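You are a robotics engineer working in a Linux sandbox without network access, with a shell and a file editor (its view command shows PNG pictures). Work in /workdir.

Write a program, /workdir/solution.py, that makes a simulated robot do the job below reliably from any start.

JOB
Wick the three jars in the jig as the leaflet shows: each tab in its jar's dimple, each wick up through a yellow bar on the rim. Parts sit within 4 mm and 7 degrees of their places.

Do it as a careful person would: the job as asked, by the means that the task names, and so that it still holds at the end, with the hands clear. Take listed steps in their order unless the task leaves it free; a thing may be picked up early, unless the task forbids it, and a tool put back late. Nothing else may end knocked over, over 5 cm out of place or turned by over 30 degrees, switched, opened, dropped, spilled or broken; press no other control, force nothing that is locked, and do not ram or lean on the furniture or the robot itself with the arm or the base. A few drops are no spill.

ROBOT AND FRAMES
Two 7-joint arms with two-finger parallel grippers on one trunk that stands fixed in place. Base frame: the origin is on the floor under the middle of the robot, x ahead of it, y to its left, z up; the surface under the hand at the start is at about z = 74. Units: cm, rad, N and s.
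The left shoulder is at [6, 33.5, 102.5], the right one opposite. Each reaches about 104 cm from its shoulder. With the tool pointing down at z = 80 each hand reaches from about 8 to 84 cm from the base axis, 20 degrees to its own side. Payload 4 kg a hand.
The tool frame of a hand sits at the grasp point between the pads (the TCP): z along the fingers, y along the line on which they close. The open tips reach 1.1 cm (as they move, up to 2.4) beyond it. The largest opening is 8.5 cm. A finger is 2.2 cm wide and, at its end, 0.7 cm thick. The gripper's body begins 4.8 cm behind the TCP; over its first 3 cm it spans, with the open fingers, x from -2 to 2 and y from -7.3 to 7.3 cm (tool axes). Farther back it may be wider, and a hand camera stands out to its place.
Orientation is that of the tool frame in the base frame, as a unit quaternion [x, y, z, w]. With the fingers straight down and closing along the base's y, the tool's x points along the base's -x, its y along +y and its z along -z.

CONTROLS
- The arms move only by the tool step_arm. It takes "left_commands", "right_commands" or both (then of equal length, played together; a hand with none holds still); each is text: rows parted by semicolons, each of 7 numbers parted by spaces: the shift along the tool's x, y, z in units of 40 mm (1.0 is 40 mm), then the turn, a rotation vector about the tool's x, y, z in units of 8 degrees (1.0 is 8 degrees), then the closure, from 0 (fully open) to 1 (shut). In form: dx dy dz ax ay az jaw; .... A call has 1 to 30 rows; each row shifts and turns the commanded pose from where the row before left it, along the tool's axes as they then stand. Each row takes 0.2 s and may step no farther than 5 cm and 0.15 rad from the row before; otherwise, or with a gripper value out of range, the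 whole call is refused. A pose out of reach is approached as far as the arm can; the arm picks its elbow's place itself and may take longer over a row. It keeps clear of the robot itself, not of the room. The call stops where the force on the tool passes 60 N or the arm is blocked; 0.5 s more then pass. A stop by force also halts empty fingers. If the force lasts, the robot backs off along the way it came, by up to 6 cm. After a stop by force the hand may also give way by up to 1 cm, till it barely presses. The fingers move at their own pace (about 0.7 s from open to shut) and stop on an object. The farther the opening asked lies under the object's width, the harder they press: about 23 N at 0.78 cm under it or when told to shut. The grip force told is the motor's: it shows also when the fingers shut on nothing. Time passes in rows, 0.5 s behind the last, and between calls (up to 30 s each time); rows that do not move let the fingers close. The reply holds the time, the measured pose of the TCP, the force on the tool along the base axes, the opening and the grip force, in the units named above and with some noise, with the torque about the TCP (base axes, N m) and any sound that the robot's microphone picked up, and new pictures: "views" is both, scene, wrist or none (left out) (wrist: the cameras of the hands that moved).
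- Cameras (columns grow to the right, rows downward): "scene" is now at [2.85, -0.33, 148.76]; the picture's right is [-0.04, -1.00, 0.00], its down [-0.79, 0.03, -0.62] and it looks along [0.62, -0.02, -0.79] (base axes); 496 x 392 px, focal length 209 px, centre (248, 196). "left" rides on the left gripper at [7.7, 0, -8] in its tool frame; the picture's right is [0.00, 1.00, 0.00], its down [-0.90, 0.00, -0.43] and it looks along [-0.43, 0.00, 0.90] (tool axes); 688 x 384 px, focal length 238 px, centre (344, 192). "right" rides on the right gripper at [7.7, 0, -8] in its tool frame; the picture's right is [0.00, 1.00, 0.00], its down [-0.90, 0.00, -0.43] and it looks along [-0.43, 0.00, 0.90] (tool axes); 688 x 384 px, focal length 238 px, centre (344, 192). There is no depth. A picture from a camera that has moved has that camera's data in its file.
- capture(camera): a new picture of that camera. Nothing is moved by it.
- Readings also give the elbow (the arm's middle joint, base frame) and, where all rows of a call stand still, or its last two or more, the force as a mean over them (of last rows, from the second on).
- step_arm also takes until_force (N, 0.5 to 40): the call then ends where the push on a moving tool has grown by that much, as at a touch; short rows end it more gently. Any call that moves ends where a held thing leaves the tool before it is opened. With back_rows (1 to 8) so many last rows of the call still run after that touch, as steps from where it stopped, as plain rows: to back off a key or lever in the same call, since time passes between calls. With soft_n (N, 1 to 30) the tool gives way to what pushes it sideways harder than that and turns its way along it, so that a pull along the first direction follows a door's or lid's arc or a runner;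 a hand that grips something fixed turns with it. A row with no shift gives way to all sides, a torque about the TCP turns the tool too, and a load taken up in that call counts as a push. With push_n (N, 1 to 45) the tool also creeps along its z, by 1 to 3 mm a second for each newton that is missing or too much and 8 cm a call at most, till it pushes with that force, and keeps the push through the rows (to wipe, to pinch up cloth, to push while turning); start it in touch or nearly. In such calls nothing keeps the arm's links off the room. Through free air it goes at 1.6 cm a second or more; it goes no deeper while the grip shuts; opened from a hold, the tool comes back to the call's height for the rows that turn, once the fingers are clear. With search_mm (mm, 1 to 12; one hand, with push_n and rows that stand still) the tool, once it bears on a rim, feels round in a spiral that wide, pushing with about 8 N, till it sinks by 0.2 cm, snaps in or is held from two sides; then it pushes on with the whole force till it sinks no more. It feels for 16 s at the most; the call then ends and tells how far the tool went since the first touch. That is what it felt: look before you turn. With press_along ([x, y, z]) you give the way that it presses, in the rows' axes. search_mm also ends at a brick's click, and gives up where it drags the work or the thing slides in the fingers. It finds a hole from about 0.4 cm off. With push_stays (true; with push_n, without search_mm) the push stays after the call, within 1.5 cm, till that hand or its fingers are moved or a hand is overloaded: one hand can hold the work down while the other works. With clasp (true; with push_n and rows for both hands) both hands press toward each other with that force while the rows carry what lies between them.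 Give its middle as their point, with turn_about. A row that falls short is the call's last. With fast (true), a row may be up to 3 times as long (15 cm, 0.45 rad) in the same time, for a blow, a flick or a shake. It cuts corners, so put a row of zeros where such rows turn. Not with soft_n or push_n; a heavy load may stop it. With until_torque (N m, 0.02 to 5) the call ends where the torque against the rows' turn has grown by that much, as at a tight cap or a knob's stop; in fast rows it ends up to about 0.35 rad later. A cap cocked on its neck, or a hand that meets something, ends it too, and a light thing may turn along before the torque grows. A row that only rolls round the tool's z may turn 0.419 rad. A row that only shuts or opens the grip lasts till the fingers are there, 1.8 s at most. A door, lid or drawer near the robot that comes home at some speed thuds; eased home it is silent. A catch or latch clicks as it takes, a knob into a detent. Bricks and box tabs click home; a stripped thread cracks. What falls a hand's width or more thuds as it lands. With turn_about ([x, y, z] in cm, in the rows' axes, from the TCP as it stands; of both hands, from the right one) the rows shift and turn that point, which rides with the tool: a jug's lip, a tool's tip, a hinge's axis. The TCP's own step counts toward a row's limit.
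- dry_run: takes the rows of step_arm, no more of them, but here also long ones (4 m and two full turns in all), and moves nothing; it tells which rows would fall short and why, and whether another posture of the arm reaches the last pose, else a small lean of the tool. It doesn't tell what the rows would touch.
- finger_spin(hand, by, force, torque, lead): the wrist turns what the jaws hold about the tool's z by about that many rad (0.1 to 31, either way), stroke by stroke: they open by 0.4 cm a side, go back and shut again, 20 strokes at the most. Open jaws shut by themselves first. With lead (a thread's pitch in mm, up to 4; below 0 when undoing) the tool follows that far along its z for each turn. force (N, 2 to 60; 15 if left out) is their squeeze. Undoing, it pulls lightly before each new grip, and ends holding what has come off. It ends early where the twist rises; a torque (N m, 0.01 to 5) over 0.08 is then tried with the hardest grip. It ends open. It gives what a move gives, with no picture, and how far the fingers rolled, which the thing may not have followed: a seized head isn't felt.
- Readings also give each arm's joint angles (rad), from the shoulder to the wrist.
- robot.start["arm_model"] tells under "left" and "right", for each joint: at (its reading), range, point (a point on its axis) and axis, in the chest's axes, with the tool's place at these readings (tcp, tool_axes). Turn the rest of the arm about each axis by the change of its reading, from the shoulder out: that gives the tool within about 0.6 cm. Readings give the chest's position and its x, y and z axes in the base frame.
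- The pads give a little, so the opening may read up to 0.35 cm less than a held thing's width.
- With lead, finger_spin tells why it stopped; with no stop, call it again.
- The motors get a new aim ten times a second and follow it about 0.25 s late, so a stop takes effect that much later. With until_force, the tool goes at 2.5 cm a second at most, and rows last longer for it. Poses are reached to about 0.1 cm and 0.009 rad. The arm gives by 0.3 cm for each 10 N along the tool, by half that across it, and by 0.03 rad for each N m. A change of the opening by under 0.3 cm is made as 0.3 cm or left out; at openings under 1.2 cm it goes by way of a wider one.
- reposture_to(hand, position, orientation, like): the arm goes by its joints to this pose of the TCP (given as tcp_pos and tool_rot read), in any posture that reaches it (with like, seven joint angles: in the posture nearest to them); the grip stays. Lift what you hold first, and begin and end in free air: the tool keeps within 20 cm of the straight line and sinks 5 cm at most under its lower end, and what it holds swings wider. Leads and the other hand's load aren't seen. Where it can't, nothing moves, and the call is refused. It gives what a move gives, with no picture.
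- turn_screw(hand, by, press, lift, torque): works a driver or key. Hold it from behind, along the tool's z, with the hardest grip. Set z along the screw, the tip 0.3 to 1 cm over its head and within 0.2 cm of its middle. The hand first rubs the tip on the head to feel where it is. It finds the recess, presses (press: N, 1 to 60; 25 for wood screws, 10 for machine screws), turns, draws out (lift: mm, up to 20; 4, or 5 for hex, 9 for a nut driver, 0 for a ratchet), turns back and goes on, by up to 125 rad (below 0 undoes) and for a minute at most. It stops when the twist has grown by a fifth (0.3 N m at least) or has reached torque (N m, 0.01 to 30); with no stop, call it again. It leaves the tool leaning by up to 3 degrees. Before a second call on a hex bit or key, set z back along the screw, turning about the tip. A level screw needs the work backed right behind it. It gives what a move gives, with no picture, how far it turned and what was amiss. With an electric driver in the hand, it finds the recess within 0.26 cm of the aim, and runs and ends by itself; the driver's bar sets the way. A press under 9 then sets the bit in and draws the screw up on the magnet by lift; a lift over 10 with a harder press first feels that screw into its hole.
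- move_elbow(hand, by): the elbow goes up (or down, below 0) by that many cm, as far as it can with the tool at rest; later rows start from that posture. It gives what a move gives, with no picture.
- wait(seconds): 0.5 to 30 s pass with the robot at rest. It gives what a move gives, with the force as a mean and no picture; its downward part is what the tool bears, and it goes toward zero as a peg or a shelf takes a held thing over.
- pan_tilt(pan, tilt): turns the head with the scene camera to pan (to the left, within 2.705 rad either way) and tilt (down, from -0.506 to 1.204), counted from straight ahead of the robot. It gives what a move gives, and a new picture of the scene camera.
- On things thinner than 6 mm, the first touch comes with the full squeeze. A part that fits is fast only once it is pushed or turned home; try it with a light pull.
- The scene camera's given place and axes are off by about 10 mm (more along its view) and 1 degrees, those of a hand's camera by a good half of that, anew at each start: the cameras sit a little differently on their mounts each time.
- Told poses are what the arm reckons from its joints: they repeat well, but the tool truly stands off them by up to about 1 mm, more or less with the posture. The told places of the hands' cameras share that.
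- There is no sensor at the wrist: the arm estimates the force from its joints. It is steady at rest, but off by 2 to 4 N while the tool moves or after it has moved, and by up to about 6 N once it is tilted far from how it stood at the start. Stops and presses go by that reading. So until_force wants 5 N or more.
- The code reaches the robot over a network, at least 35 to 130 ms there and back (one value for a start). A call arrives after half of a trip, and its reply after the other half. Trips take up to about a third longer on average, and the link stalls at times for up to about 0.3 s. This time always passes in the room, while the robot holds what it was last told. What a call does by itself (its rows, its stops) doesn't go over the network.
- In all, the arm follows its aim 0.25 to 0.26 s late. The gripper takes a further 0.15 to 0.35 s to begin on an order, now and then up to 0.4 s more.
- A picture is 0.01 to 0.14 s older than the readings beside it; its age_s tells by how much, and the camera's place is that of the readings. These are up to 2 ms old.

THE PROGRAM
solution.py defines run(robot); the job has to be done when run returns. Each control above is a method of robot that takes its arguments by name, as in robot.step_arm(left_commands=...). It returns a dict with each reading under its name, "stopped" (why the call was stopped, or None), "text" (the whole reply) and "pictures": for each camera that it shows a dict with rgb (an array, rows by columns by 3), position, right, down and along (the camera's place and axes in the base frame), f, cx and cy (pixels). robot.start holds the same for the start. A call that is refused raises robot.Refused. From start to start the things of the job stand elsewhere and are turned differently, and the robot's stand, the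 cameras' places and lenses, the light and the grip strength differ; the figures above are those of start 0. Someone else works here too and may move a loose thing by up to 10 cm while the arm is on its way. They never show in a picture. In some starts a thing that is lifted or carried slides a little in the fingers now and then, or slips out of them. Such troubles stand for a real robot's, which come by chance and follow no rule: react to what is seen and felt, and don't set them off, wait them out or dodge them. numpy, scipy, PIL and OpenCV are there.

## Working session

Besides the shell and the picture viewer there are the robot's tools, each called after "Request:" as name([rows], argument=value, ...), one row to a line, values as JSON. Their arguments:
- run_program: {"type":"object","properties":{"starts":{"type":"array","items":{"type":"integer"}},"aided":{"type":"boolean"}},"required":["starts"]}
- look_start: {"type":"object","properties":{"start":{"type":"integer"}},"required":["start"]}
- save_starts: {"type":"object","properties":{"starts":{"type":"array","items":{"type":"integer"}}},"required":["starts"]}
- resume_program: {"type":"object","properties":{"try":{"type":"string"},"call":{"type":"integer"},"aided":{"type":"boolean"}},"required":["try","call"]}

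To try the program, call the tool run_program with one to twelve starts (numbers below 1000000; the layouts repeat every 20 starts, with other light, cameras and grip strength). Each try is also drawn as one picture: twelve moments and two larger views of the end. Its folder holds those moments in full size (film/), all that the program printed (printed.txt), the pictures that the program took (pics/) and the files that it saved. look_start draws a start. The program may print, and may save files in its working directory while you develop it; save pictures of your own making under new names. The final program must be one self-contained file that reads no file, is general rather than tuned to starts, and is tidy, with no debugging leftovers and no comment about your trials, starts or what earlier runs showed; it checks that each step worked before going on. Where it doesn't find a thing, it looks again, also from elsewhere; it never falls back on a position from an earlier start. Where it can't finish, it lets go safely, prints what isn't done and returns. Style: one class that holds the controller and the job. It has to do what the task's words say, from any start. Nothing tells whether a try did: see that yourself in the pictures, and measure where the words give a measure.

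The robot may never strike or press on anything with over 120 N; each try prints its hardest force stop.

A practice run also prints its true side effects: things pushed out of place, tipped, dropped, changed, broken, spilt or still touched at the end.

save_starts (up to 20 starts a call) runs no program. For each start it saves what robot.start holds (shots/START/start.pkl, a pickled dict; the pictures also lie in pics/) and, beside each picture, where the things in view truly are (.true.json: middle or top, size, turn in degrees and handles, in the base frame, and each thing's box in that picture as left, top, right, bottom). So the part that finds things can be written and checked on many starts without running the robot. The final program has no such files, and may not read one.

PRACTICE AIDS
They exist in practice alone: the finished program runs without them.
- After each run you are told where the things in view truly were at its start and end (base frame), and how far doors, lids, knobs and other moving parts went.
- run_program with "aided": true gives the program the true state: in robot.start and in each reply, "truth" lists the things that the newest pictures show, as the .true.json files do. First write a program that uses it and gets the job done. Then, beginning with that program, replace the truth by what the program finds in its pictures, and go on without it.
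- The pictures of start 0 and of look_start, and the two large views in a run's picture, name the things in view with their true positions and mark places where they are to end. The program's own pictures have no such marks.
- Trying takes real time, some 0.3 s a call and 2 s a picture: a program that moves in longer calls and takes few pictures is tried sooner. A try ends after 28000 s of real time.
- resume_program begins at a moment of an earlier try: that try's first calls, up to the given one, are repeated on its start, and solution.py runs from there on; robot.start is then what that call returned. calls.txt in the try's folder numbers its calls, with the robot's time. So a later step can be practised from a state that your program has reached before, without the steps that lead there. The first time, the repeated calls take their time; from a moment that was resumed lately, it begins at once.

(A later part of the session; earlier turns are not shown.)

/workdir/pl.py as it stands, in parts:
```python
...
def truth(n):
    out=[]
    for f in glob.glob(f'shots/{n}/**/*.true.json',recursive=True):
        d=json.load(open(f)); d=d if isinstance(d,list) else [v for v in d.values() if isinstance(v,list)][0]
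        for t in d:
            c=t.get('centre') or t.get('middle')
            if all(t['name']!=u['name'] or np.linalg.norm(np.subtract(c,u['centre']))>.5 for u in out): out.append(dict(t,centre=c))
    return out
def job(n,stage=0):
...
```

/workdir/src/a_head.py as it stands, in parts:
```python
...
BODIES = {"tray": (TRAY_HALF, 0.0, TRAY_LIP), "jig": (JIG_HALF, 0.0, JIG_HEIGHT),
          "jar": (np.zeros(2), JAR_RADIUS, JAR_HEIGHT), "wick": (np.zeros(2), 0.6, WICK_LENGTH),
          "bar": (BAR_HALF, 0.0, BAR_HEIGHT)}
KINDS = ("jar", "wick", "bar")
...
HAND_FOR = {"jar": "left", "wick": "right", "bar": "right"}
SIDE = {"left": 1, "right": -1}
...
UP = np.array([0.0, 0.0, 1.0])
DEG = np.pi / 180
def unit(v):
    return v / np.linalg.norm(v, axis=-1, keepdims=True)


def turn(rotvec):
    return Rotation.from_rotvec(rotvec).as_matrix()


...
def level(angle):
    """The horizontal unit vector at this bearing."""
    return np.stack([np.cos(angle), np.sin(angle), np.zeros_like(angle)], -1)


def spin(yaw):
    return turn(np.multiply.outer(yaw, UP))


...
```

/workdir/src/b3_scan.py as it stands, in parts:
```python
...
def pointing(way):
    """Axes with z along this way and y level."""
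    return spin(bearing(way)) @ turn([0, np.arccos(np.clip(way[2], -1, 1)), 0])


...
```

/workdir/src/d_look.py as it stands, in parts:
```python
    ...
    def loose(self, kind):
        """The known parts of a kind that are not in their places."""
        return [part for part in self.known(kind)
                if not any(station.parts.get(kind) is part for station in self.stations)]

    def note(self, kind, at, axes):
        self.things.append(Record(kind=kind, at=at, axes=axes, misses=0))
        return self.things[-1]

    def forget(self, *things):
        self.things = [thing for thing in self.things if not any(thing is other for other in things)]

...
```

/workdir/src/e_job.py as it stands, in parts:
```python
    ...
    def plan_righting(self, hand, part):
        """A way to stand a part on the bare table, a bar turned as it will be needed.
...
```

```bash
cd /workdir && cat src/b1_views.py src/b2_find.py
```

```text
# ---------------------------------------------------------------------- pictures


def blur(image, sigma):
    return cv2.GaussianBlur(image, (0, 0), sigma)


def place_camera(view, mount):
    """Put a view's camera where it is told to be, corrected by the mount's shift and turn."""
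    place, axes = view.told
    view.place, view.axes = place + axes @ mount[:3], axes @ turn(mount[3:])
    return view


def project(view, points):
    seen = (points - view.place) @ view.axes
    return view.f * seen[..., :2] / np.maximum(seen[..., 2:], 0.5) + view.centre


def rays(view, pixels):
    flat = (pixels - view.centre) / view.f
    return unit(np.concatenate([flat, np.ones_like(flat[..., :1])], -1) @ view.axes.T)


def on_plane(view, pixels, height):
    """Where the rays through these pixels meet a level plane."""
    ways = rays(view, pixels)
    return view.place + ways * (height - view.place[2]) / np.minimum(ways[..., 2:], -0.05)


def pick(image, pixels, how=cv2.INTER_LINEAR):
    """The image's values at these pixels; zero outside."""
    flat = pixels.reshape(-1, 2).astype(np.float32)
    padded = np.concatenate([flat, np.zeros((-len(flat) % 512, 2), np.float32)])
    values = cv2.remap(image, padded.reshape(-1, 512, 2), None, how)
    return values.reshape(len(padded), -1)[:len(flat)].reshape(pixels.shape[:-1] + image.shape[2:])


def in_sight(view, points):
    return pick(view.free, project(view, points), cv2.INTER_NEAREST) > 0


def grid(centre, half, step, height):
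    """A level lattice of points; its first index runs along x."""
    half = np.broadcast_to(half, 2)
    x, y = (centre[i] + step * np.arange(-int(half[i] / step), int(half[i] / step) + 1)
            for i in range(2))
    return np.stack(np.broadcast_arrays(x[:, None], y[None], height), -1)


def peak_offset(before, at, after):
    return (before - after) / (2 * np.minimum(before - 2 * at + after, -1e-9))


def hide_hand(view, margin):
    """Mark the pixels that the hand's own fingers and body leave free."""
    view.free = np.zeros(view.rgb.shape[:2], np.uint8)
    view.free[4:-4, 4:-4] = 1
    if view.tool is None:
        return view
    place, axes = view.tool
    tip, half = tip_reach(view.gap), view.gap / 2
    knuckle = 4.6 + 0.32 * view.gap
    pad = [(tip, 1.1, half, half + 0.7), (tip - 1.1, 1.1, half, half + 1.35),
           (tip - 3.8, 1.1, half, half + 1.4)]
    link = [(tip - 3.7, 1.9, half, half + 1.2), (-6.6, 1.9, 0.8, 2.2)]
    outer = [(tip - 3.5, 1.4, half + 0.7, half + 2.0), (-6.0, 1.7, 2.0, knuckle + 0.7),
             (-7.5, 1.7, 1.0, knuckle + 0.7)]
    palm = [(-6.2, 3.6, 0.0, 1.2), (-8.0, 3.8, 0.0, 3.8)]
    for piece in (pad, link, outer, palm):
        for side in (-1, 1):
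            corners = np.array([(x, side * y, z) for z, wide, *ys in piece
                                for x in (-wide, wide) for y in ys])
            hull = cv2.convexHull(np.round(project(view, place + corners @ axes.T)).astype(np.int32))
            cv2.fillPoly(view.free, [hull], 0)
            cv2.polylines(view.free, [hull], True, 0, 2 * margin)
    return view


def tint(view, wood):
    """Colour channels in which the table's wood reads zero."""
    red, green, blue = np.moveaxis(view.log - wood.astype(np.float32), 2, 0)
    view.teal, view.yellow = green - red, (red + green) / 2 - blue
    view.colour = np.dstack([view.light, 1.5 * view.teal, 1.5 * view.yellow])
    return view


def wood_colour(views, table):
    """The table's colour in these views, apart from its brightness."""
    points = grid((55.0, 0.0), (22.0, 45.0), 1.0, table)
    colours = np.concatenate([pick(view.log, project(view, points))[in_sight(view, points)]
                              for view in views])
    colours -= colours.mean(1, keepdims=True)
    return np.median(colours[colours[:, 0] - colours[:, 1] > -0.15], 0)


def make_view(picture, mount, tool=None, gap=None):
    """A picture with its camera and, for a hand's camera, that hand's pose and opening."""
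    told = (np.array(picture["position"], float),
            np.array([picture["right"], picture["down"], picture["along"]], float).T)
    view = Record(told=told, f=float(picture["f"]), rgb=np.asarray(picture["rgb"]), tool=tool, gap=gap,
                  centre=np.array([picture["cx"], picture["cy"]]) - 0.5)
    view.log = np.log(blur(view.rgb.astype(np.float32), 0.6) + 12)
    view.light = view.log.mean(2)
    return hide_hand(place_camera(view, mount), 4)


def match_specks(views, centre, height, reach):
    """Pixels (speck, view, 2) at which specks of the work surface appear, and which were seen."""
    step, patch = 0.09, 12
    reach = int(reach / step)
    points = grid(centre, 26.0, step, height)
    plans, usable = [], []
    for view in views:
        plan = blur(pick(view.light, project(view, points), cv2.INTER_CUBIC), 1.0)
        plans.append(plan - blur(plan, 6.0))
        usable.append(cv2.erode(in_sight(view, points).astype(np.uint8),
                                np.ones((3 * patch, 3 * patch)), borderValue=0))
    inside = np.zeros_like(usable[0])
    inside[reach + patch:-reach - patch, reach + patch:-reach - patch] = 1
    pixels, seen = [], []
    for first in (0, 1):
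        corners = cv2.goodFeaturesToTrack(plans[first], 200, 0.005, 12, blockSize=9,
                                          mask=usable[first] * inside)
        for j, i in corners[:, 0].astype(int):
            template = plans[first][i - patch:i + patch + 1, j - patch:j + patch + 1]
            pixels.append(np.zeros((len(views), 2)))
            seen.append(np.zeros(len(views), bool))
            for k, view in enumerate(views):
                wide = patch + reach
                fit = cv2.matchTemplate(plans[k][i - wide:i + wide + 1, j - wide:j + wide + 1],
                                        template, cv2.TM_CCOEFF_NORMED)
                a, b = np.unravel_index(fit.argmax(), fit.shape)
                if (fit[a, b] > 0.8 and 0 < min(a, b) and max(a, b) < 2 * reach
                        and usable[k][i + a - reach, j + b - reach]):
                    shift = [a - reach + peak_offset(*fit[a - 1:a + 2, b]),
                             b - reach + peak_offset(*fit[a, b - 1:b + 2]), 0]
                    pixels[-1][k], seen[-1][k] = project(view, points[i, j] + step * np.array(shift)), True
    enough = np.sum(seen, 1) >= 3
    return np.array(pixels)[enough], np.array(seen)[enough]


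def triangulate(views, pixels, seen):
    square, right = 0.0, 0.0
    for k, view in enumerate(views):
        ways = rays(view, pixels[:, k])
        across = (np.eye(3) - ways[:, :, None] * ways[:, None]) * seen[:, k, None, None]
        square, right = square + across, right + across @ view.place
    return np.linalg.solve(square + 1e-9 * np.eye(3), right[..., None])[..., 0]


def settle(misfit, start, scales):
    """Parameters that make a misfit small and stay near zero; misses beyond each scale count little."""
    best, nudges = np.array(start, float), 0.01 * np.eye(len(start))
    for scale in scales:
        miss = misfit(best)
        slopes = np.stack([misfit(best + nudge) - miss for nudge in nudges]) / 0.01
        weighted = slopes / (1 + (miss / scale) ** 2)
        best = best - np.linalg.solve(weighted @ slopes.T + np.eye(len(best)), weighted @ miss + best)
    return best


def calibrate(views, centre, height):
    """The camera's mount that makes these views agree, the specks' places and the misfit in pixels."""
    change, spread, noise = np.zeros(6), np.repeat([0.6, 0.6 * DEG], 3), 0.3

    def misfit(change):
        for view in views:
            place_camera(view, change * spread)
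        specks = triangulate(views, pixels, seen)
        misses = np.stack([project(view, specks) for view in views], 1) - pixels
        return misses[seen].ravel() / noise

    for reach, scales in ((3.5, np.geomspace(15, 1.5, 12)), (0.6, np.geomspace(3, 1, 8))):
        pixels, seen = match_specks(views, centre, height, reach)
        change = settle(misfit, change, scales)
        left = noise * np.median(np.abs(misfit(change)))
    for view in views:
        hide_hand(view, 4)
    return change * spread, triangulate(views, pixels, seen), left


# ---------------------------------------------------------------------- shapes in pictures


def circle(radius, height, count, centre=0.0):
    """Points and tangents of a level circle in a part's own frame."""
    angles = (np.arange(count) + 0.5) * 2 * np.pi / count
    return np.stack([radius * level(angles) + [centre, 0.0, height], level(angles + np.pi / 2)])


def line(start, end, count):
    points = np.linspace(start, end, count)
    return np.stack([points, np.broadcast_to(unit(points[-1] - points[0]), points.shape)])


def edge(view, before, at, after):
    step = np.linalg.norm(pick(view.colour, before) - pick(view.colour, after), axis=-1)
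    return step / (step + 0.2)


def stripe(view, before, at, after):
    before, at, after = (pick(view.colour, pixels) for pixels in (before, at, after))
    step = np.linalg.norm(at - (before + after) / 2, axis=-1)
    return step / (step + 0.12)


def even_stripe(view, before, at, after):
    """A stripe with much the same colour on both sides."""
    before, at, after = (pick(view.colour, pixels) for pixels in (before, at, after))
    step = np.linalg.norm(at - (before + after) / 2, axis=-1) - 0.4 * np.linalg.norm(before - after, axis=-1)
    return step / (np.abs(step) + 0.12)


def trace(views, contours, at, axes):
    """How well a part's contours show, from 0 to 1, for a batch of its poses.

    A contour is a curve, the measure to take across it, and how far to either side to look.
    """
    total, count = 0.0, 0.0
    for curve, measure, width in contours:
        points, tangents = curve[:, None] @ np.swapaxes(axes, -1, -2)
        points = points + at[:, None]
        for view in views:
            pixels = project(view, points)
            way = (project(view, points + 0.2 * tangents) - pixels) / 0.2
            scale = view.f / np.maximum((points - view.place) @ view.axes[:, 2], 1.0)
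            length = np.linalg.norm(way, axis=-1) + 1e-6
            side = way[..., ::-1] * [1, -1] * (np.hypot(width * scale, 1.3) / length)[..., None]
            weight = pick(view.free, pixels, cv2.INTER_NEAREST) * np.minimum(2.5 * length / scale, 1) ** 2
            total = total + (weight * measure(view, pixels - side, pixels, pixels + side)).sum(1)
            count = count + weight.sum(1)
    return total / np.maximum(count, 0.33 * len(views) * sum(c[0].shape[1] for c in contours))


def rim_contours(count=64):
    rim = JAR_HEIGHT - 0.05
    return [(circle(JAR_RADIUS - 0.16, rim, count), stripe, 0.2),
            (circle(JAR_RADIUS + 0.04, rim, count * 2 // 3), edge, 0.0)]


def jar_contours(count=40):
    """Foot, label and rim, which show however a jar lies."""
    return [(circle(JAR_RADIUS, z, count), edge, 0.0) for z in (0.05, *JAR_LABEL, JAR_HEIGHT)]


def tab_contours(count=32):
    return [(circle(TAB_RADIUS, 0.1, count), edge, 0.0)]


def stick_contours(count=28, low=1.0):
    return [(line(low * UP, (WICK_LENGTH - 0.3) * UP, count), even_stripe, 0.25)]


def wick_contours(count=40):
    return tab_contours(count // 2) + stick_contours(count)


def pocket_contours(slots, count=40):
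    return [(circle(POCKET_MOUTH, JIG_HEIGHT, count, slot * POCKET_PITCH), edge, 0.0) for slot in slots]


def jig_contours(empty):
    """The jig's upper outline and the mouths of its empty pockets."""
    (long, wide), top = JIG_HALF, JIG_HEIGHT
    sides = [line((1 - long, s * wide, top), (long - 1, s * wide, top), 36) for s in (-1, 1)]
    sides += [line((s * long, 1 - wide, top), (s * long, wide - 1, top), 24) for s in (-1, 1)]
    return [(np.concatenate(sides, 1), edge, 0.0)] + pocket_contours(empty)


def climb(score, start, step, halvings=5):
    """The nearest summit of a score that takes batches of parameters, and its height."""
    best, step = np.array(start, float), np.array(step, float)
    moves = np.stack(np.meshgrid(*[[0, -1, 1]] * len(best), indexing="ij"), -1).reshape(-1, len(best))
    for _ in range(halvings + 1):
        for _ in range(4):
            values = score(best + moves * step)
            best = best + moves[values.argmax()] * step
            if values.argmax() == 0:
                break
        step = step / 2
    return best, values.max()


def fit_contours(views, contours, at, axes, spread):
    """Fit contours near a pose; `spread` is how far it may shift and turn, by base axis."""
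    spread = np.array(spread, float)
    free = np.flatnonzero(spread)
    pivot = np.concatenate([curve[0] for curve, _, _ in contours]).mean(0)
    lever = max(np.linalg.norm(curve[0] - pivot, axis=1).max() for curve, _, _ in contours)

    def poses(values):
        change = np.zeros((len(values), 6))
        change[:, free] = values
        turned = turn(change[:, 3:]) @ axes
        return at + axes @ pivot + change[:, :3] - turned @ pivot, turned

    def score(values):
        return trace(views, contours, *poses(values)) - 0.04 * ((values / spread[free]) ** 2).sum(1)

    starts = np.zeros((13 * 13, len(free)))
    starts[:, :2] = grid((0, 0), 6, 1, 0.0).reshape(-1, 3)[:, :2] * spread[:2] / 4
    best, _ = climb(score, starts[score(starts).argmax()], np.repeat([0.12, 0.15 / lever], 3)[free], 3)
    at, axes = poses(best[None])
    return at[0], axes[0], trace(views, contours, at, axes)[0]


def sweep(views, contours, points):
    """How well the contours of an upright part show at each point of a lattice."""
    flat = points.reshape(-1, 3)
    return np.concatenate([trace(views, contours, flat[i:i + 2000], np.eye(3))
                           for i in range(0, len(flat), 2000)]).reshape(points.shape[:-1])


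def summits(values, apart, count):
    """Indices of the highest local maxima of a map, the best first."""
    found = np.argwhere(values == ndimage.maximum_filter(values, 2 * apart + 1))
    return [tuple(i) for i in found[np.argsort(-values[tuple(found.T)])][:count]]


def bar_blocks():
    """The corners of the bar's body and of its two feet."""
    arc = 0.4 * level(np.array([0, 45, 90]) * DEG)[:, :2] + BAR_HALF - 0.4
    body = [(a * x, b * y, z) for x, y in arc for a in (-1, 1) for b in (-1, 1)
            for z in (BAR_FEET, BAR_HEIGHT)]
    feet = [[(side * x, y, z) for x in (0.8, 2.25) for y in (-0.55, 0.55) for z in (0.0, 1.0)]
            for side in (-1, 1)]
    return [np.array(block) for block in (body, *feet)]


BAR_BLOCKS = bar_blocks()


def bar_hulls(view, at, axes):
    """Corners and outward normals of the polygons that make up a bar's silhouette."""
    hulls = [cv2.convexHull(project(view, at + block @ axes.T).astype(np.float32))[:, 0]
             for block in BAR_BLOCKS]
    return [(hull, unit(np.roll(hull, -1, 0) - hull)[:, ::-1] * [1, -1]) for hull in hulls]


def beyond(hulls, pixels):
    """How far these pixels lie outside all of the polygons."""
    return np.min([(pixels @ normals.T - (hull * normals).sum(1)).max(1) for hull, normals in hulls], 0)


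def yellow_borders(view, at, axes, reach):
    """Where the yellow ends near the visible silhouette of a bar at this pose, and how clearly."""
    hulls, scale = bar_hulls(view, at, axes), view.f / np.linalg.norm(at - view.place)
    pixels, outward = [], []
    for hull, normals in hulls:
        ring = np.concatenate([hull, hull[:1]])
        ends = np.concatenate([[0], np.cumsum(np.linalg.norm(np.diff(ring, axis=0), axis=1))])
        marks = np.arange(0, ends[-1], 0.2 * scale)
        pixels.append(np.stack([np.interp(marks, ends, column) for column in ring.T], 1))
        outward.append(normals[np.searchsorted(ends, marks, "right") - 1])
    pixels, outward = np.concatenate(pixels), np.concatenate(outward)
    keep = (beyond(hulls, pixels) > -0.1) & (pick(view.free, pixels, cv2.INTER_NEAREST) > 0)
    if not keep.any():
        return np.zeros((0, 2)), np.zeros(0)
    offsets = np.arange(-reach * scale - 2, reach * scale + 2.1, 0.5)
    probes = pixels[keep, None] + offsets[:, None] * outward[keep, None]
    profile = pick(view.yellow, probes)
    step = profile[:, :-6] - profile[:, 6:]
    clarity = step / (np.abs(step) + 0.1) * np.clip(profile[:, :-6] / 0.15, 0, 1)
    best = (clarity + 0.1 * step - 0.1 * np.abs(offsets[3:-3]) / (reach * scale)).argmax(1)
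    rows = np.arange(len(best))
    return probes[rows, best + 3], np.maximum(clarity[rows, best], 0)


def fit_bar(views, at, axes, spread):
    """Fit a bar to its yellow borders; `spread` is how far it may shift and turn, by base axis."""
    spread, centre, change = np.array(spread, float), at + axes[:, 2], np.zeros(6)

    def pose(change):
        turned = turn(change[3:] * spread[3:]) @ axes
        return centre + change[:3] * spread[:3] - turned[:, 2], turned

    def misses(change):
        return np.concatenate([beyond(bar_hulls(view, *pose(change)), pixels)
                               / (0.8 + 0.04 * view.f / np.linalg.norm(centre - view.place))
                               for view, (pixels, _) in zip(views, borders)])

    for reach, scales in ((0.8, (5.0, 3.0, 2.0)), (0.4, (2.0, 1.0)), (0.25, (1.0, 1.0))):
        borders = [yellow_borders(view, *pose(change), reach) for view in views]
        clarity = np.concatenate([clarity for _, clarity in borders])
        if len(clarity) < 25:
            return at, axes, 0.0
        change = settle(lambda change: misses(change) * clarity, change, scales)
    return (*pose(change), np.mean(np.minimum(clarity / 0.7, 1) * np.exp(-misses(change) ** 2 / 2)))
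```

```bash
cd /workdir && cat src/b3_scan.py src/z_log.py pl.py w.py tr.sh ed.py
```

```text
# ---------------------------------------------------------------------- searching the table


def mean_over(views, points, channel):
    """The mean of a channel over the views that see each point, and how many do."""
    total, count = 0.0, 0
    for view in views:
        pixels = project(view, points).astype(np.float32)
        seen = pick(view.free, pixels, cv2.INTER_NEAREST)
        total, count = total + seen * pick(channel(view), pixels), count + seen
    return total / np.maximum(count, 1), count


def find_trays(views, table):
    """Centre and yaw of each teal tray that is seen whole, from right to left."""
    step = 0.25
    points = grid((60.0, 0.0), (35.0, 70.0), step, table + TRAY_LIP - 0.2)
    teal = mean_over(views, points, lambda view: view.teal)[0] > 0.3
    labels, count = ndimage.label(ndimage.binary_opening(teal, iterations=2))
    trays = []
    for label in range(1, count + 1):
        centre, size, angle = cv2.minAreaRect(points[labels == label][:, :2].astype(np.float32))
        if np.abs(np.sort(size) - 2 * np.sort(TRAY_HALF)).max() < 2.0:
            trays.append((np.array([*centre, table]), (angle + 90 * (size[0] < size[1])) * DEG))
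    return sorted(trays, key=lambda tray: tray[0][1])


def find_border(views, start, way, span, length, measure):
    """The clearest straight border on the table that crosses a path: a point, its bearing, a score."""
    curve = line((0.0, -length / 2, 0.0), (0.0, length / 2, 0.0), 40)
    far, yaw = (a.ravel() for a in np.meshgrid(np.arange(0, span, 0.15), np.arange(-14, 15, 0.7) * DEG))
    places = start + np.outer(far, level(way))
    scores = trace(views, [(curve, measure, 0.1)], places, spin(way + yaw))
    return places[scores.argmax()], way + yaw[scores.argmax()], scores.max()


def to_paper(view, before, at, after):
    """A step to something lighter and less brown on the curve's right."""
    step = (pick(view.colour, before) - pick(view.colour, after)) @ np.float32([1.0, 0.0, -1.0])
    return step / (np.abs(step) + 0.3)


def find_jig(views, table, centre, half, empty, filled):
    """The jig, with jars in the filled slots: its place, axes and score."""
    step = 0.25
    points = grid(centre, np.add(half, POCKET_PITCH), step, table)
    mouths = sweep(views, pocket_contours([0], 16), points)
    rims = sweep(views, rim_contours(14), points + POCKET_FLOOR * UP) if filled else None
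    places, yaws = [], []
    for yaw in np.arange(-90, 90, 2) * DEG:
        pitch = POCKET_PITCH / step * level(yaw)[:2]
        rows = sum(ndimage.shift(rims if slot in filled else mouths, -slot * pitch, order=1)
                   for slot in (-1, 0, 1))
        for i in summits(rows, 8, 6):
            places.append(points[i])
            yaws.append(yaw)
    contours, axes = jig_contours(empty), spin(np.array(yaws))
    return max((fit_contours(views, contours, places[i], axes[i], (0.6, 0.6, 0, 0, 0, 0.06))
                for i in np.argsort(-trace(views, contours, np.array(places), axes))[:5]),
               key=lambda fit: fit[2])


def find_upright(views, contours, points):
    """Fits of an upright, round part at the likeliest points of a lattice."""
    scores = sweep(views, contours(14), points)
    return [fit_contours(views, contours(), points[i], np.eye(3), (0.4, 0.4, 0, 0, 0, 0))
            for i in summits(scores, 8, 10)]


def find_rods(volume, points, length, count):
    """Middles and directions of straight rods that lie in the highs of a volume."""
    corner, step = points[0, 0, 0], points[1, 0, 0, 0] - points[0, 0, 0, 0]

    def way(angles):
        return np.cos(angles[:, 1:]) * level(angles[:, 0]) + np.sin(angles[:, 1:]) * UP

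    def along(rods, share=1.0):
        spots = rods[:, None, :3] + np.linspace(-0.5, 0.5, 15)[:, None] * share * length * way(rods[:, 3:])[:, None]
        return ndimage.map_coordinates(volume, np.moveaxis((spots - corner) / step, -1, 0), order=1).mean(1)

    angles = np.array([(yaw, rise) for rise in np.arange(0, 90, 7) * DEG
                       for yaw in np.arange(0, 2 * np.pi, 7 * DEG / np.cos(rise))])
    seeds = []
    for i in summits(volume, 3, 150):
        rods = np.column_stack([np.tile(points[i], (len(angles), 1)), angles])
        scores = along(rods, 0.5)
        seeds.append((scores.max(), rods[scores.argmax()]))
    found = []
    for score, seed in sorted(seeds, key=lambda seed: -seed[0]):
        if score < 0.2 or len(found) == count:
            break
        if any(abs((seed[:3] - at) @ to) < length / 2 + 0.3
               and np.linalg.norm(np.cross(seed[:3] - at, to)) < 3 * step for at, to in found):
            continue
        slid = seed + np.outer(np.linspace(-0.5, 0.5, 21) * length, [*way(seed[None, 3:])[0], 0, 0])
        rod = climb(along, slid[along(slid).argmax()], (step, step, step, 0.06, 0.06), 2)[0]
        found.append((rod[:3], way(rod[None, 3:])[0]))
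    return found


def lattice(centre, half, step, low, high):
    return np.stack([grid(centre, half, step, z) for z in np.arange(low, high, step)], 2)


def find_bars(views, centre, half, table, supports):
    """Fits of bars that rest on any of their long faces, or lie aslant."""
    points = lattice(centre, half, 0.4, table, table + 12)
    share, count = mean_over(views, points, lambda view: (view.yellow > 0.3).astype(np.float32))
    volume = ndimage.gaussian_filter(((share > 0.75) & (count > 1)).astype(np.float32), 1.2)
    fits = []
    for spot, way in find_rods(volume, points, 2 * BAR_HALF[0], 8):
        flat, tries = spin(bearing(way)), []
        support = min(supports(spot), key=lambda height: abs(height + 0.9 - spot[2]))
        for quarter in range(4):
            roll = turn([quarter * np.pi / 2, 0, 0])
            rest = [*spot[:2], support + (BAR_HALF[1] if quarter % 2 else BAR_HEIGHT / 2)]
            tries.append(fit_bar(views, rest - (flat @ roll)[:, 2] * BAR_HEIGHT / 2, flat @ roll,
                                 (1, 1, 0, 0, 0, 0.3)))
            aslant = flat @ turn([0, -np.arcsin(way[2]), 0]) @ roll
            at, axes, score = fit_bar(views, spot - aslant[:, 2] * 0.9, aslant, (1, 1, 1, 0.2, 0.2, 0.3))
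            tries.append((at, axes, score - 0.2))
        fits.append(max(tries, key=lambda fit: fit[2]))
    return fits


def pointing(way):
    """Axes with z along this way and y level."""
    return spin(bearing(way)) @ turn([0, np.arccos(np.clip(way[2], -1, 1)), 0])


def find_fallen_wicks(views, centre, half, table):
    """Fits of wicks that lie or lean in any direction."""
    def thin_lights(view):
        rise = cv2.morphologyEx(view.light, cv2.MORPH_TOPHAT, np.ones((7, 7)))
        return blur(rise / (rise + 0.15), 0.8)

    points = lattice(centre, half, 0.2, table, table + 11)
    share, count = mean_over(views, points, thin_lights)
    fits = []
    for spot, way in find_rods(share * (count > 2), points, WICK_LENGTH - 0.6, 10):
        ends = [(spot + (slide - WICK_LENGTH / 2) * to, pointing(to))
                for to in (way, -way) for slide in np.arange(-1.5, 1.6, 0.15)]
        at, axes = (np.array(column) for column in zip(*ends))
        best = trace(views, wick_contours(), at, axes).argmax()
        at, axes, score = fit_contours(views, wick_contours(), at[best], axes[best], (0.4, 0.4, 0.4, 0.1, 0.1, 0))
        fits.append((at, pointing(axes[:, 2]), score))
    return fits


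def label_shows(views, at, axes):
    """How clearly a jar at this pose shows its cream label against the glass above it, from 0 to 1."""
    outward = level(np.arange(0, 360, 10) * DEG) @ axes.T
    label, glass = (at + JAR_RADIUS * outward + z * axes[:, 2] for z in (np.mean(JAR_LABEL), 4.6))
    marks = [0.0]
    for view in views:
        facing = ((unit(view.place - label) * outward).sum(1) > 0.25) & in_sight(view, label)
        light, teal, yellow = pick(view.colour, project(view, label)).T
        cream = (np.abs(teal - 0.15) < 0.25) & (np.abs(yellow + 0.2) < 0.35)
        marks.extend((cream * np.clip((light - pick(view.light, project(view, glass))) / 0.2, 0, 1))[facing])
    return np.mean(marks)


def find_fallen_jars(views, centre, half, table):
    """Fits of jars that lie or lean in any direction."""
    def edges(view):
        steep = np.linalg.norm(cv2.morphologyEx(view.colour, cv2.MORPH_GRADIENT, np.ones((3, 3))), axis=-1)
        return blur(steep / (steep + 0.3), 1.0)

    step, margin, lifts = 0.3, 15, 10
    points = lattice(centre, half + margin * step, step, table, table + 11.7)
    volume = mean_over(views, points, edges)[0]
    size, rings = len(volume) - 2 * margin, np.concatenate([curve[0] for curve, _, _ in jar_contours(14)])
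    best, ways = np.zeros((size, size)), np.zeros((size, size, 2, 3))
    for lean in np.arange(18, 100, 12) * DEG:
        for yaw in np.arange(0, 2 * np.pi, 12 * DEG / np.sin(lean)):
            way = np.sin(lean) * level(yaw) + np.cos(lean) * UP
            foot = JAR_RADIUS * np.sin(lean) * UP - JAR_HEIGHT / 2 * way * [1, 1, 0]
            cells = np.round((foot + rings @ pointing(way).T) / step).astype(int) + [margin, margin, 0]
            scores = sum(volume[i:i + size, j:j + size, k:k + lifts] for i, j, k in cells)
            better = scores.max(2) > best
            best[better], ways[better, 0] = scores.max(2)[better], way
            ways[better, 1] = foot + np.outer(scores.argmax(2)[better] * step, UP)
    fits = []
    for i, j in summits(best, 5, 8):
        way, foot = ways[i, j]
        foot = foot + points[i + margin, j + margin, 0]
        for at, to in ((foot, way), (foot + sum(JAR_LABEL) * way, -way)):
            at, axes, score = fit_contours(views, jar_contours(), at, pointing(to), (0.5, 0.5, 0.5, 0.15, 0.15, 0.15))
            fits.append((at, pointing(axes[:, 2]), score + 0.3 * label_shows(views, at, axes)))
    return fits


# ---- development logging (not part of the final program)
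import pickle,time
class Rec:
    def __init__(s,r): s.r=r; s.start=r.start; s.Refused=r.Refused; s.log=[]; s.n=0; s.add(r.start); s.truth=r.start.get('truth')
    def add(s,o):
        if o.get('pictures'):
            s.truth=o.get('truth'); s.log.append(dict({k:v for k,v in o.items() if k not in('pictures','text')},tag='/'.join(STACK[-2:]),n=s.n,pics={c:{k:v for k,v in p.items() if k!='rgb'} for c,p in o['pictures'].items()}))
    def __getattr__(s,n):
        def f(**kw):
            s.n+=1
            try: o=getattr(s.r,n)(**kw)
            except s.Refused as e: say('!REFUSED',n,str(e)[:150]); raise
            s.add(o)
            if o.get('stopped') and 'as much as was asked' not in o['stopped']: say('!STOP',n,o['stopped'][:80])
            if any(w in o['text'] for w in('thud','click','crack','shatter','sound','heard')): say('!SOUND',[l for l in o['text'].split('\n') if any(w in l for w in('thud','click','crack','sound','heard'))])
            return o
        return f
STACK=[]; LOG=open('trace.txt','w'); JOB=[]
def fmt(x):
    if isinstance(x,Record):
        if hasattr(x,'kind'): return f'{x.kind}{fmt(x.at)}t{tilt(x.axes)/DEG:.0f}y{bearing(x.axes[:,0])/DEG:.0f}'
        if hasattr(x,'slot'): return f'slot{x.slot}'
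        if hasattr(x,'grip'): g=x.grip; b=x.poses[-1][1]; return f'plan(w{g.width} A{bearing(np.cross(UP,g.axes[:,1]))/DEG:.0f} l{np.arctan2(g.axes[2,0],-g.axes[2,2])/DEG:.0f} B{bearing(np.cross(UP,b[:,1]))/DEG:.0f} l{np.arctan2(b[2,0],-b[2,2])/DEG:.0f} to{fmt(x.foot)} c{x.cost:.1f}/{x.total:.1f})'
        return 'R'
    if isinstance(x,np.ndarray): return f'<t{tilt(x)/DEG:.1f}y{bearing(x[:,0])/DEG:.1f}>' if x.shape==(3,3) else '['+' '.join(f'{v:.2f}' for v in x)+']' if x.ndim==1 and len(x)<8 else 'A'
    if isinstance(x,(float,np.floating)): return f'{x:.2f}'
    if isinstance(x,tuple): return '('+' '.join(map(fmt,x))+')'
    if isinstance(x,list): return f'#{len(x)}' if not x or not isinstance(x[0],tuple) or len(x[0])!=3 or not isinstance(x[0][2],float) else ' '.join(map(fmt,sorted(x,key=lambda f:-f[2])[:5]))
    return str(x)
def say(*a):
    j=JOB[0]; t=f"{j.robot.n} t{j.reading['time']:.0f} "+' '*len(STACK)+' '.join(map(str,a)); LOG.write(t+'\n'); LOG.flush()
    if str(a[0])[0]=='!': print(t[:170])
def logged(f,name,enter=False,loud=lambda a,r:False):
    def g(*a,**k):
        b=[x for x in a if not isinstance(x,WickingJob)]
        if enter: say(('!' if name in('search','put_down') else '')+name,*map(fmt,b))
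        STACK.append(name)
        try: r=f(*a,**k)
        finally: STACK.pop()
        if not enter or r is not None: say(('!' if loud(b,r) else '')+'='+name,*([] if enter else [fmt(x) for x in b if isinstance(x,(Record,str))]),fmt(r))
        return r
    return g
for n in 'survey search scan carry fetch lower_into put_down inspect locate_jig tackle glance tour'.split(): setattr(WickingJob,n,logged(getattr(WickingJob,n),n,True,lambda a,r:r is False))
for n in 'plan_seating plan_righting jar_is_seated wick_is_seated bar_is_seated note take_aim travel touch_down'.split(): setattr(WickingJob,n,logged(getattr(WickingJob,n),n,False,(lambda a,r:r is not None) if n=='plan_righting' else lambda a,r:r is not None and not r))
def top(f,name):
    g=logged(f,name)
    return lambda *a,**k:(f if STACK and STACK[-1].startswith('find_') else g)(*a,**k)
for n in 'fit_contours fit_bar find_upright find_bars find_fallen_wicks find_fallen_jars find_jig find_border calibrate'.split(): globals()[n]=top(globals()[n],n)
_bring=WickingJob.bring
def bring(s,foot,**k):
    r=_bring(s,foot,**k); say('bring',fmt(np.array(foot)),'->',fmt(s.load.part.at),k.get('until_force',''),r); return r
WickingJob.bring=bring
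_init=WickingJob.__init__
def init(s,r): _init(s,r); JOB[:]=[s]
WickingJob.__init__=init
_run=run
def run(robot):
    robot=Rec(robot)
    try: _run(robot)
    finally: pickle.dump((robot.log,JOB[0].mount,JOB[0].wood),open('log2.pkl','wb'))
# offline planner harness: job(n) = WickingJob with the true layout of start n
import pickle,json,glob,time,numpy as np
exec(''.join(open(f'src/{f}.py').read() for f in 'a_head b1_views b2_find b3_scan c_motion d_look e_job'.split()))
def truth(n):
    out=[]
    for f in glob.glob(f'shots/{n}/**/*.true.json',recursive=True):
        d=json.load(open(f)); d=d if isinstance(d,list) else [v for v in d.values() if isinstance(v,list)][0]
        for t in d:
            c=t.get('centre') or t.get('middle')
            if all(t['name']!=u['name'] or np.linalg.norm(np.subtract(c,u['centre']))>.5 for u in out): out.append(dict(t,centre=c))
    return out
def job(n,stage=0):
    j=WickingJob(Record(start=pickle.load(open(f'shots/{n}/start.pkl','rb')))); K={'candle jar':'jar','tabbed wick':'wick','centring bar':'bar','jar jig':'jig','jar tray':'tray','wick tray':'tray'}
    for t in truth(n):
        c=np.array(t['centre']); A=spin(t['yaw']*DEG)
        if t['name'] in K:
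            k=K[t['name']]
            if t['tilt']>45: A=spin(np.pi/2)@turn([-np.pi/2,0,0]); A=A if A[0,2]<0 else spin(np.pi)@A
            if k=='jig': A=spin(wrap(t['yaw']*DEG,np.pi))
            p=j.note(k,c-A[:,2]*BODIES[k][2]/2,A)
            if k=='jig': j.jig=p
            if t['name']=='wick tray': j.wall=c[1]-31
        else: A=spin((t['yaw']+90)*DEG); j.note('leaflet',c*[1,1,0]+74*UP-10.1*A[:,0],A)
    for k in KINDS[:stage]:
        for s,p in zip(j.stations,j.known(k)): p.at=j.seat(k,s); p.axes=np.eye(3); s.parts[k]=p
    j.reading=dict(j.reading)
    for h in HANDS:
        for _ in range(2):
            pl=j.home(h,18. if h=='left' else 4.)
            if pl: j.reading[h+'_joint angles']=pl.posture
    return j
def desc(x):
    if x is None: return None
    g=x.grip; b=x.poses[-1][1]; return f'w{g.width} A{bearing(np.cross(UP,g.axes[:,1]))/DEG:.0f} l{np.arctan2(g.axes[2,0],-g.axes[2,2])/DEG:.0f} B{bearing(np.cross(UP,b[:,1]))/DEG:.0f} l{np.arctan2(b[2,0],-b[2,2])/DEG:.0f} to{np.round(x.foot[:2])} c{x.cost:.1f}/{x.total:.1f}'
from v import *
_c={}
def L(run):
    if run not in _c:
        log,mount,wood=pickle.load(open(f'runs/{run}/log2.pkl','rb')); files={c:pics(run,c) for c in('left','right','scene')}; out=[]
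        for r in log:
            for c in r['pics']:
                if files[c]: out.append((r['n'],c,files[c].pop(0),r))
        _c[run]=out,mount,wood
    return _c[run]
def W(run,a,b=None,tag=''):
    out,mount,wood=L(run); V=[]
    for n,c,f,r in out:
        if a<=n<=(b or a) and c!='scene' and tag in r['tag']:
            p=load(f); p['file']=f; v=tint(mk((r['tag'],c,p,r),mount[c]),wood[c]); v.n=n; v.reading=r; V.append(v)
    return V
def tr(v,name): return [(np.round(t['centre'],2).tolist(),t.get('turn')) for t in v.truth if name in t['name']]
def crop(v,pt,r=70,size=420,draw=None):
    c=project(v,np.array(pt,float)); k=size/(2*r)
    M=np.array([[k,0,size/2-k*c[0]],[0,k,size/2-k*c[1]]]); im=cv2.warpAffine(v.rgb,M,(size,size),flags=cv2.INTER_CUBIC)
    for pts,col in draw or []:
        for p in project(v,np.array(pts,float).reshape(-1,3)): cv2.circle(im,tuple(int(x) for x in np.round((p-c)*k+size/2)),1,col,-1)
    cv2.putText(im,f'{v.n}',(4,16),0,.5,(255,0,0),1); return im
#!/bin/bash
# tr.sh run from to  : trace lines between call numbers
awk -v a=$2 -v b=$3 '$1>=a && $1<=b' runs/$1/trace.txt | grep -v "=travel.*True" | grep -v "^[0-9]* t[0-9]*  *fetch\|  carry \|=tour\|  glance\|=glance\|take_aim.*True" | sed -E 's/^([0-9]+) t[0-9]+ +/\1 /; s/fit_contours/fc/; s/<t0.0y0.0> //g' | cut -c1-${4:-170}
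def sub(p,*pairs):
    s=open(p).read()
    for a,b in pairs:
        assert s.count(a)==1,(p,s.count(a),a)
        s=s.replace(a,b)
    open(p,'w').write(s)
def cut(p,start,end,new):
    s=open(p).read(); i=s.index(start); j=s.index(end,i) if end else len(s)
    open(p,'w').write(s[:i]+new+s[j:])
```

```bash
cd /workdir && ls runs | tr '\n' ' '; ls runs/010_start8; cat runs/010_start8/printed.txt | head -20; python - <<'E'
exec(open('pl.py').read())
for n in range(20):
    T=truth(n)
    print(n,' '.join(f"{t['name'].split()[-1][:4]}({t['centre'][0]:.0f},{t['centre'][1]:.0f},y{t['yaw']:.0f}{',T' if t['tilt']>20 else ''})" for t in T if t['name'] in('jar jig','jar tray','wick tray') or t['tilt']>20 and 'leaf' not in t['name'] or 'lea' in t['name']))
E
```

```text
002_start1 003_start0 004_start0 005_start0 006_start0 007_start1 007_start11 007_start2 007_start3 007_start4 007_start9 008_start1 009_start13 009_start17 009_start5 009_start6 009_start7 009_start8 010_start13 010_start17 010_start7 010_start8 calls.txt
film
film.png
log2.pkl
pics
printed.txt
solution.py
trace.txt
70 t150   !=fetch False
71 t151   !search left jar [69.89 38.18 77.30]
83 t179  !=carry False
83 t179 !=tackle False
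282 t467 !=tackle False
289 t478 !=tackle False
Not done: the bar at the near pocket.
0 jig(64,1,y162) tray(63,28,y-96) tray(63,-32,y-90) leaf(90,-2,y-90)
1 jig(62,-9,y-36) tray(63,-37,y-90) tray(64,23,y-94) leaf(91,-7,y-89)
2 jig(65,1,y37) tray(63,28,y-90) tray(63,-32,y-90) leaf(90,-2,y-89)
3 jig(64,3,y-131) tray(63,-26,y-94) tray(64,32,y-99)
4 jig(55,11,y8) tray(58,-27,y-90) tray(58,33,y-86) leaf(86,-2,y-89)
5 jig(59,4,y-177) tray(68,-27,y-90)
6 jig(58,4,y38) tray(58,-27,y-90) tray(58,33,y-90) leaf(85,2,y-95)
7 jig(57,12,y-15) tray(64,-22,y-97)
8 jig(54,10,y-156) bar(49,-25,y-91,T) tray(65,39,y-93) tray(63,-22,y-90)
9 jig(61,0,y9) tray(63,-22,y-90) tray(64,33,y-107)
10 jig(67,7,y-19) tray(68,35,y-93) tray(68,-27,y-90)
11 jig(64,12,y-162) tray(63,38,y-93) tray(63,-22,y-90) leaf(90,8,y-90)
12 jig(57,-6,y-32) tray(63,-32,y-90) tray(63,30,y-96) leaf(90,2,y-97)
13 jig(64,1,y-164) tray(63,-22,y-90) tray(65,39,y-93) leaf(90,8,y-90)
14 jig(54,-1,y25) tray(63,-32,y-90) tray(65,30,y-95) leaf(90,-7,y-98)
15 jig(56,-4,y-13) tray(57,-27,y-92) tray(58,30,y-87)
16 jig(57,2,y-63) tray(58,-27,y-90) tray(59,32,y-87)
17 jig(63,14,y30) bar(48,-10,y92,T) tray(63,-16,y-85) tray(64,45,y-90) leaf(90,17,y-91)
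18 jig(62,2,y167) tray(68,-27,y-90)
19 jig(56,-9,y0) tray(63,-32,y-90)
```

View /workdir/start0/pics/000_scene.png

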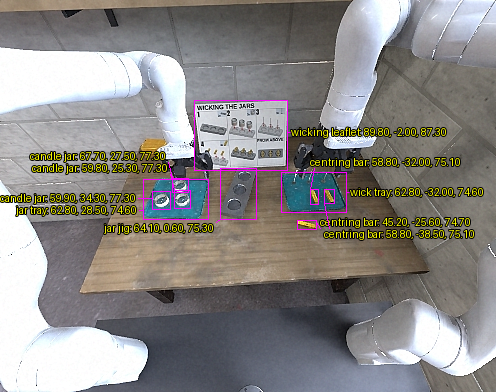

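```bash
cd /workdir && cat > t20.py <<'E'
exec(open('pl.py').read())
import sys
kind=sys.argv[1]; n=int(sys.argv[2]); hand=HAND_FOR[kind]
j=job(n,KINDS.index(kind))
for k in KINDS:
    for p in j.loose(k):
        if p.at[0]<52: j.forget(p)
part=j.note(kind,np.zeros(3),np.eye(3))
def lay(kind,spot,yaw):
    if kind=='bar': A=spin(yaw-np.pi/2)@turn([-np.pi/2,0,0]); h=.8
    elif kind=='jar': A=pointing(level(yaw)); h=2.8
    else: A=pointing(unit(level(yaw)-UP*.1)); h=.6
    return np.array([*spot,74+h])-A[:,2]*BODIES[kind][2]/2,A
for spot in [(45,0),(45,12),(45,24),(38,4),(38,16)]:
    spot=(spot[0],spot[1]*SIDE[hand]); out=[]; t=time.time()
    for yaw in range(0,360,45):
        part.at,part.axes=lay(kind,spot,yaw*DEG)
        p=j.plan_righting(hand,part); out.append(f'{yaw}:{p.total:.0f}' if p else f'{yaw}:--')
    print(kind,spot,*out,f'{(time.time()-t)/8:.1f}s',flush=True)
E
(timeout 560 python t20.py bar 0 > o1.txt 2>&1 &  timeout 560 python t20.py jar 0 > o2.txt 2>&1; wait); cat o1.txt o2.txt
```

```text
bar (45, 0) 0:-- 45:-- 90:-- 135:9 180:10 225:10 270:-- 315:-- 0.7s
bar (45, -12) 0:10 45:-- 90:-- 135:9 180:10 225:-- 270:9 315:-- 1.5s
bar (45, -24) 0:-- 45:-- 90:9 135:9 180:-- 225:-- 270:9 315:-- 1.5s
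bar (38, -4) 0:-- 45:-- 90:9 135:9 180:10 225:-- 270:9 315:9 1.6s
bar (38, -16) 0:9 45:9 90:9 135:9 180:-- 225:-- 270:10 315:9 1.6s
jar (45, 0) 0:8 45:6 90:-- 135:7 180:6 225:5 270:-- 315:-- 0.6s
jar (45, 12) 0:7 45:6 90:6 135:8 180:7 225:5 270:6 315:7 0.7s
jar (45, 24) 0:7 45:6 90:5 135:9 180:-- 225:6 270:5 315:7 0.7s
jar (38, 4) 0:6 45:5 90:6 135:-- 180:6 225:5 270:6 315:7 0.7s
jar (38, 16) 0:6 45:6 90:6 135:-- 180:-- 225:5 270:5 315:6 0.7s
```

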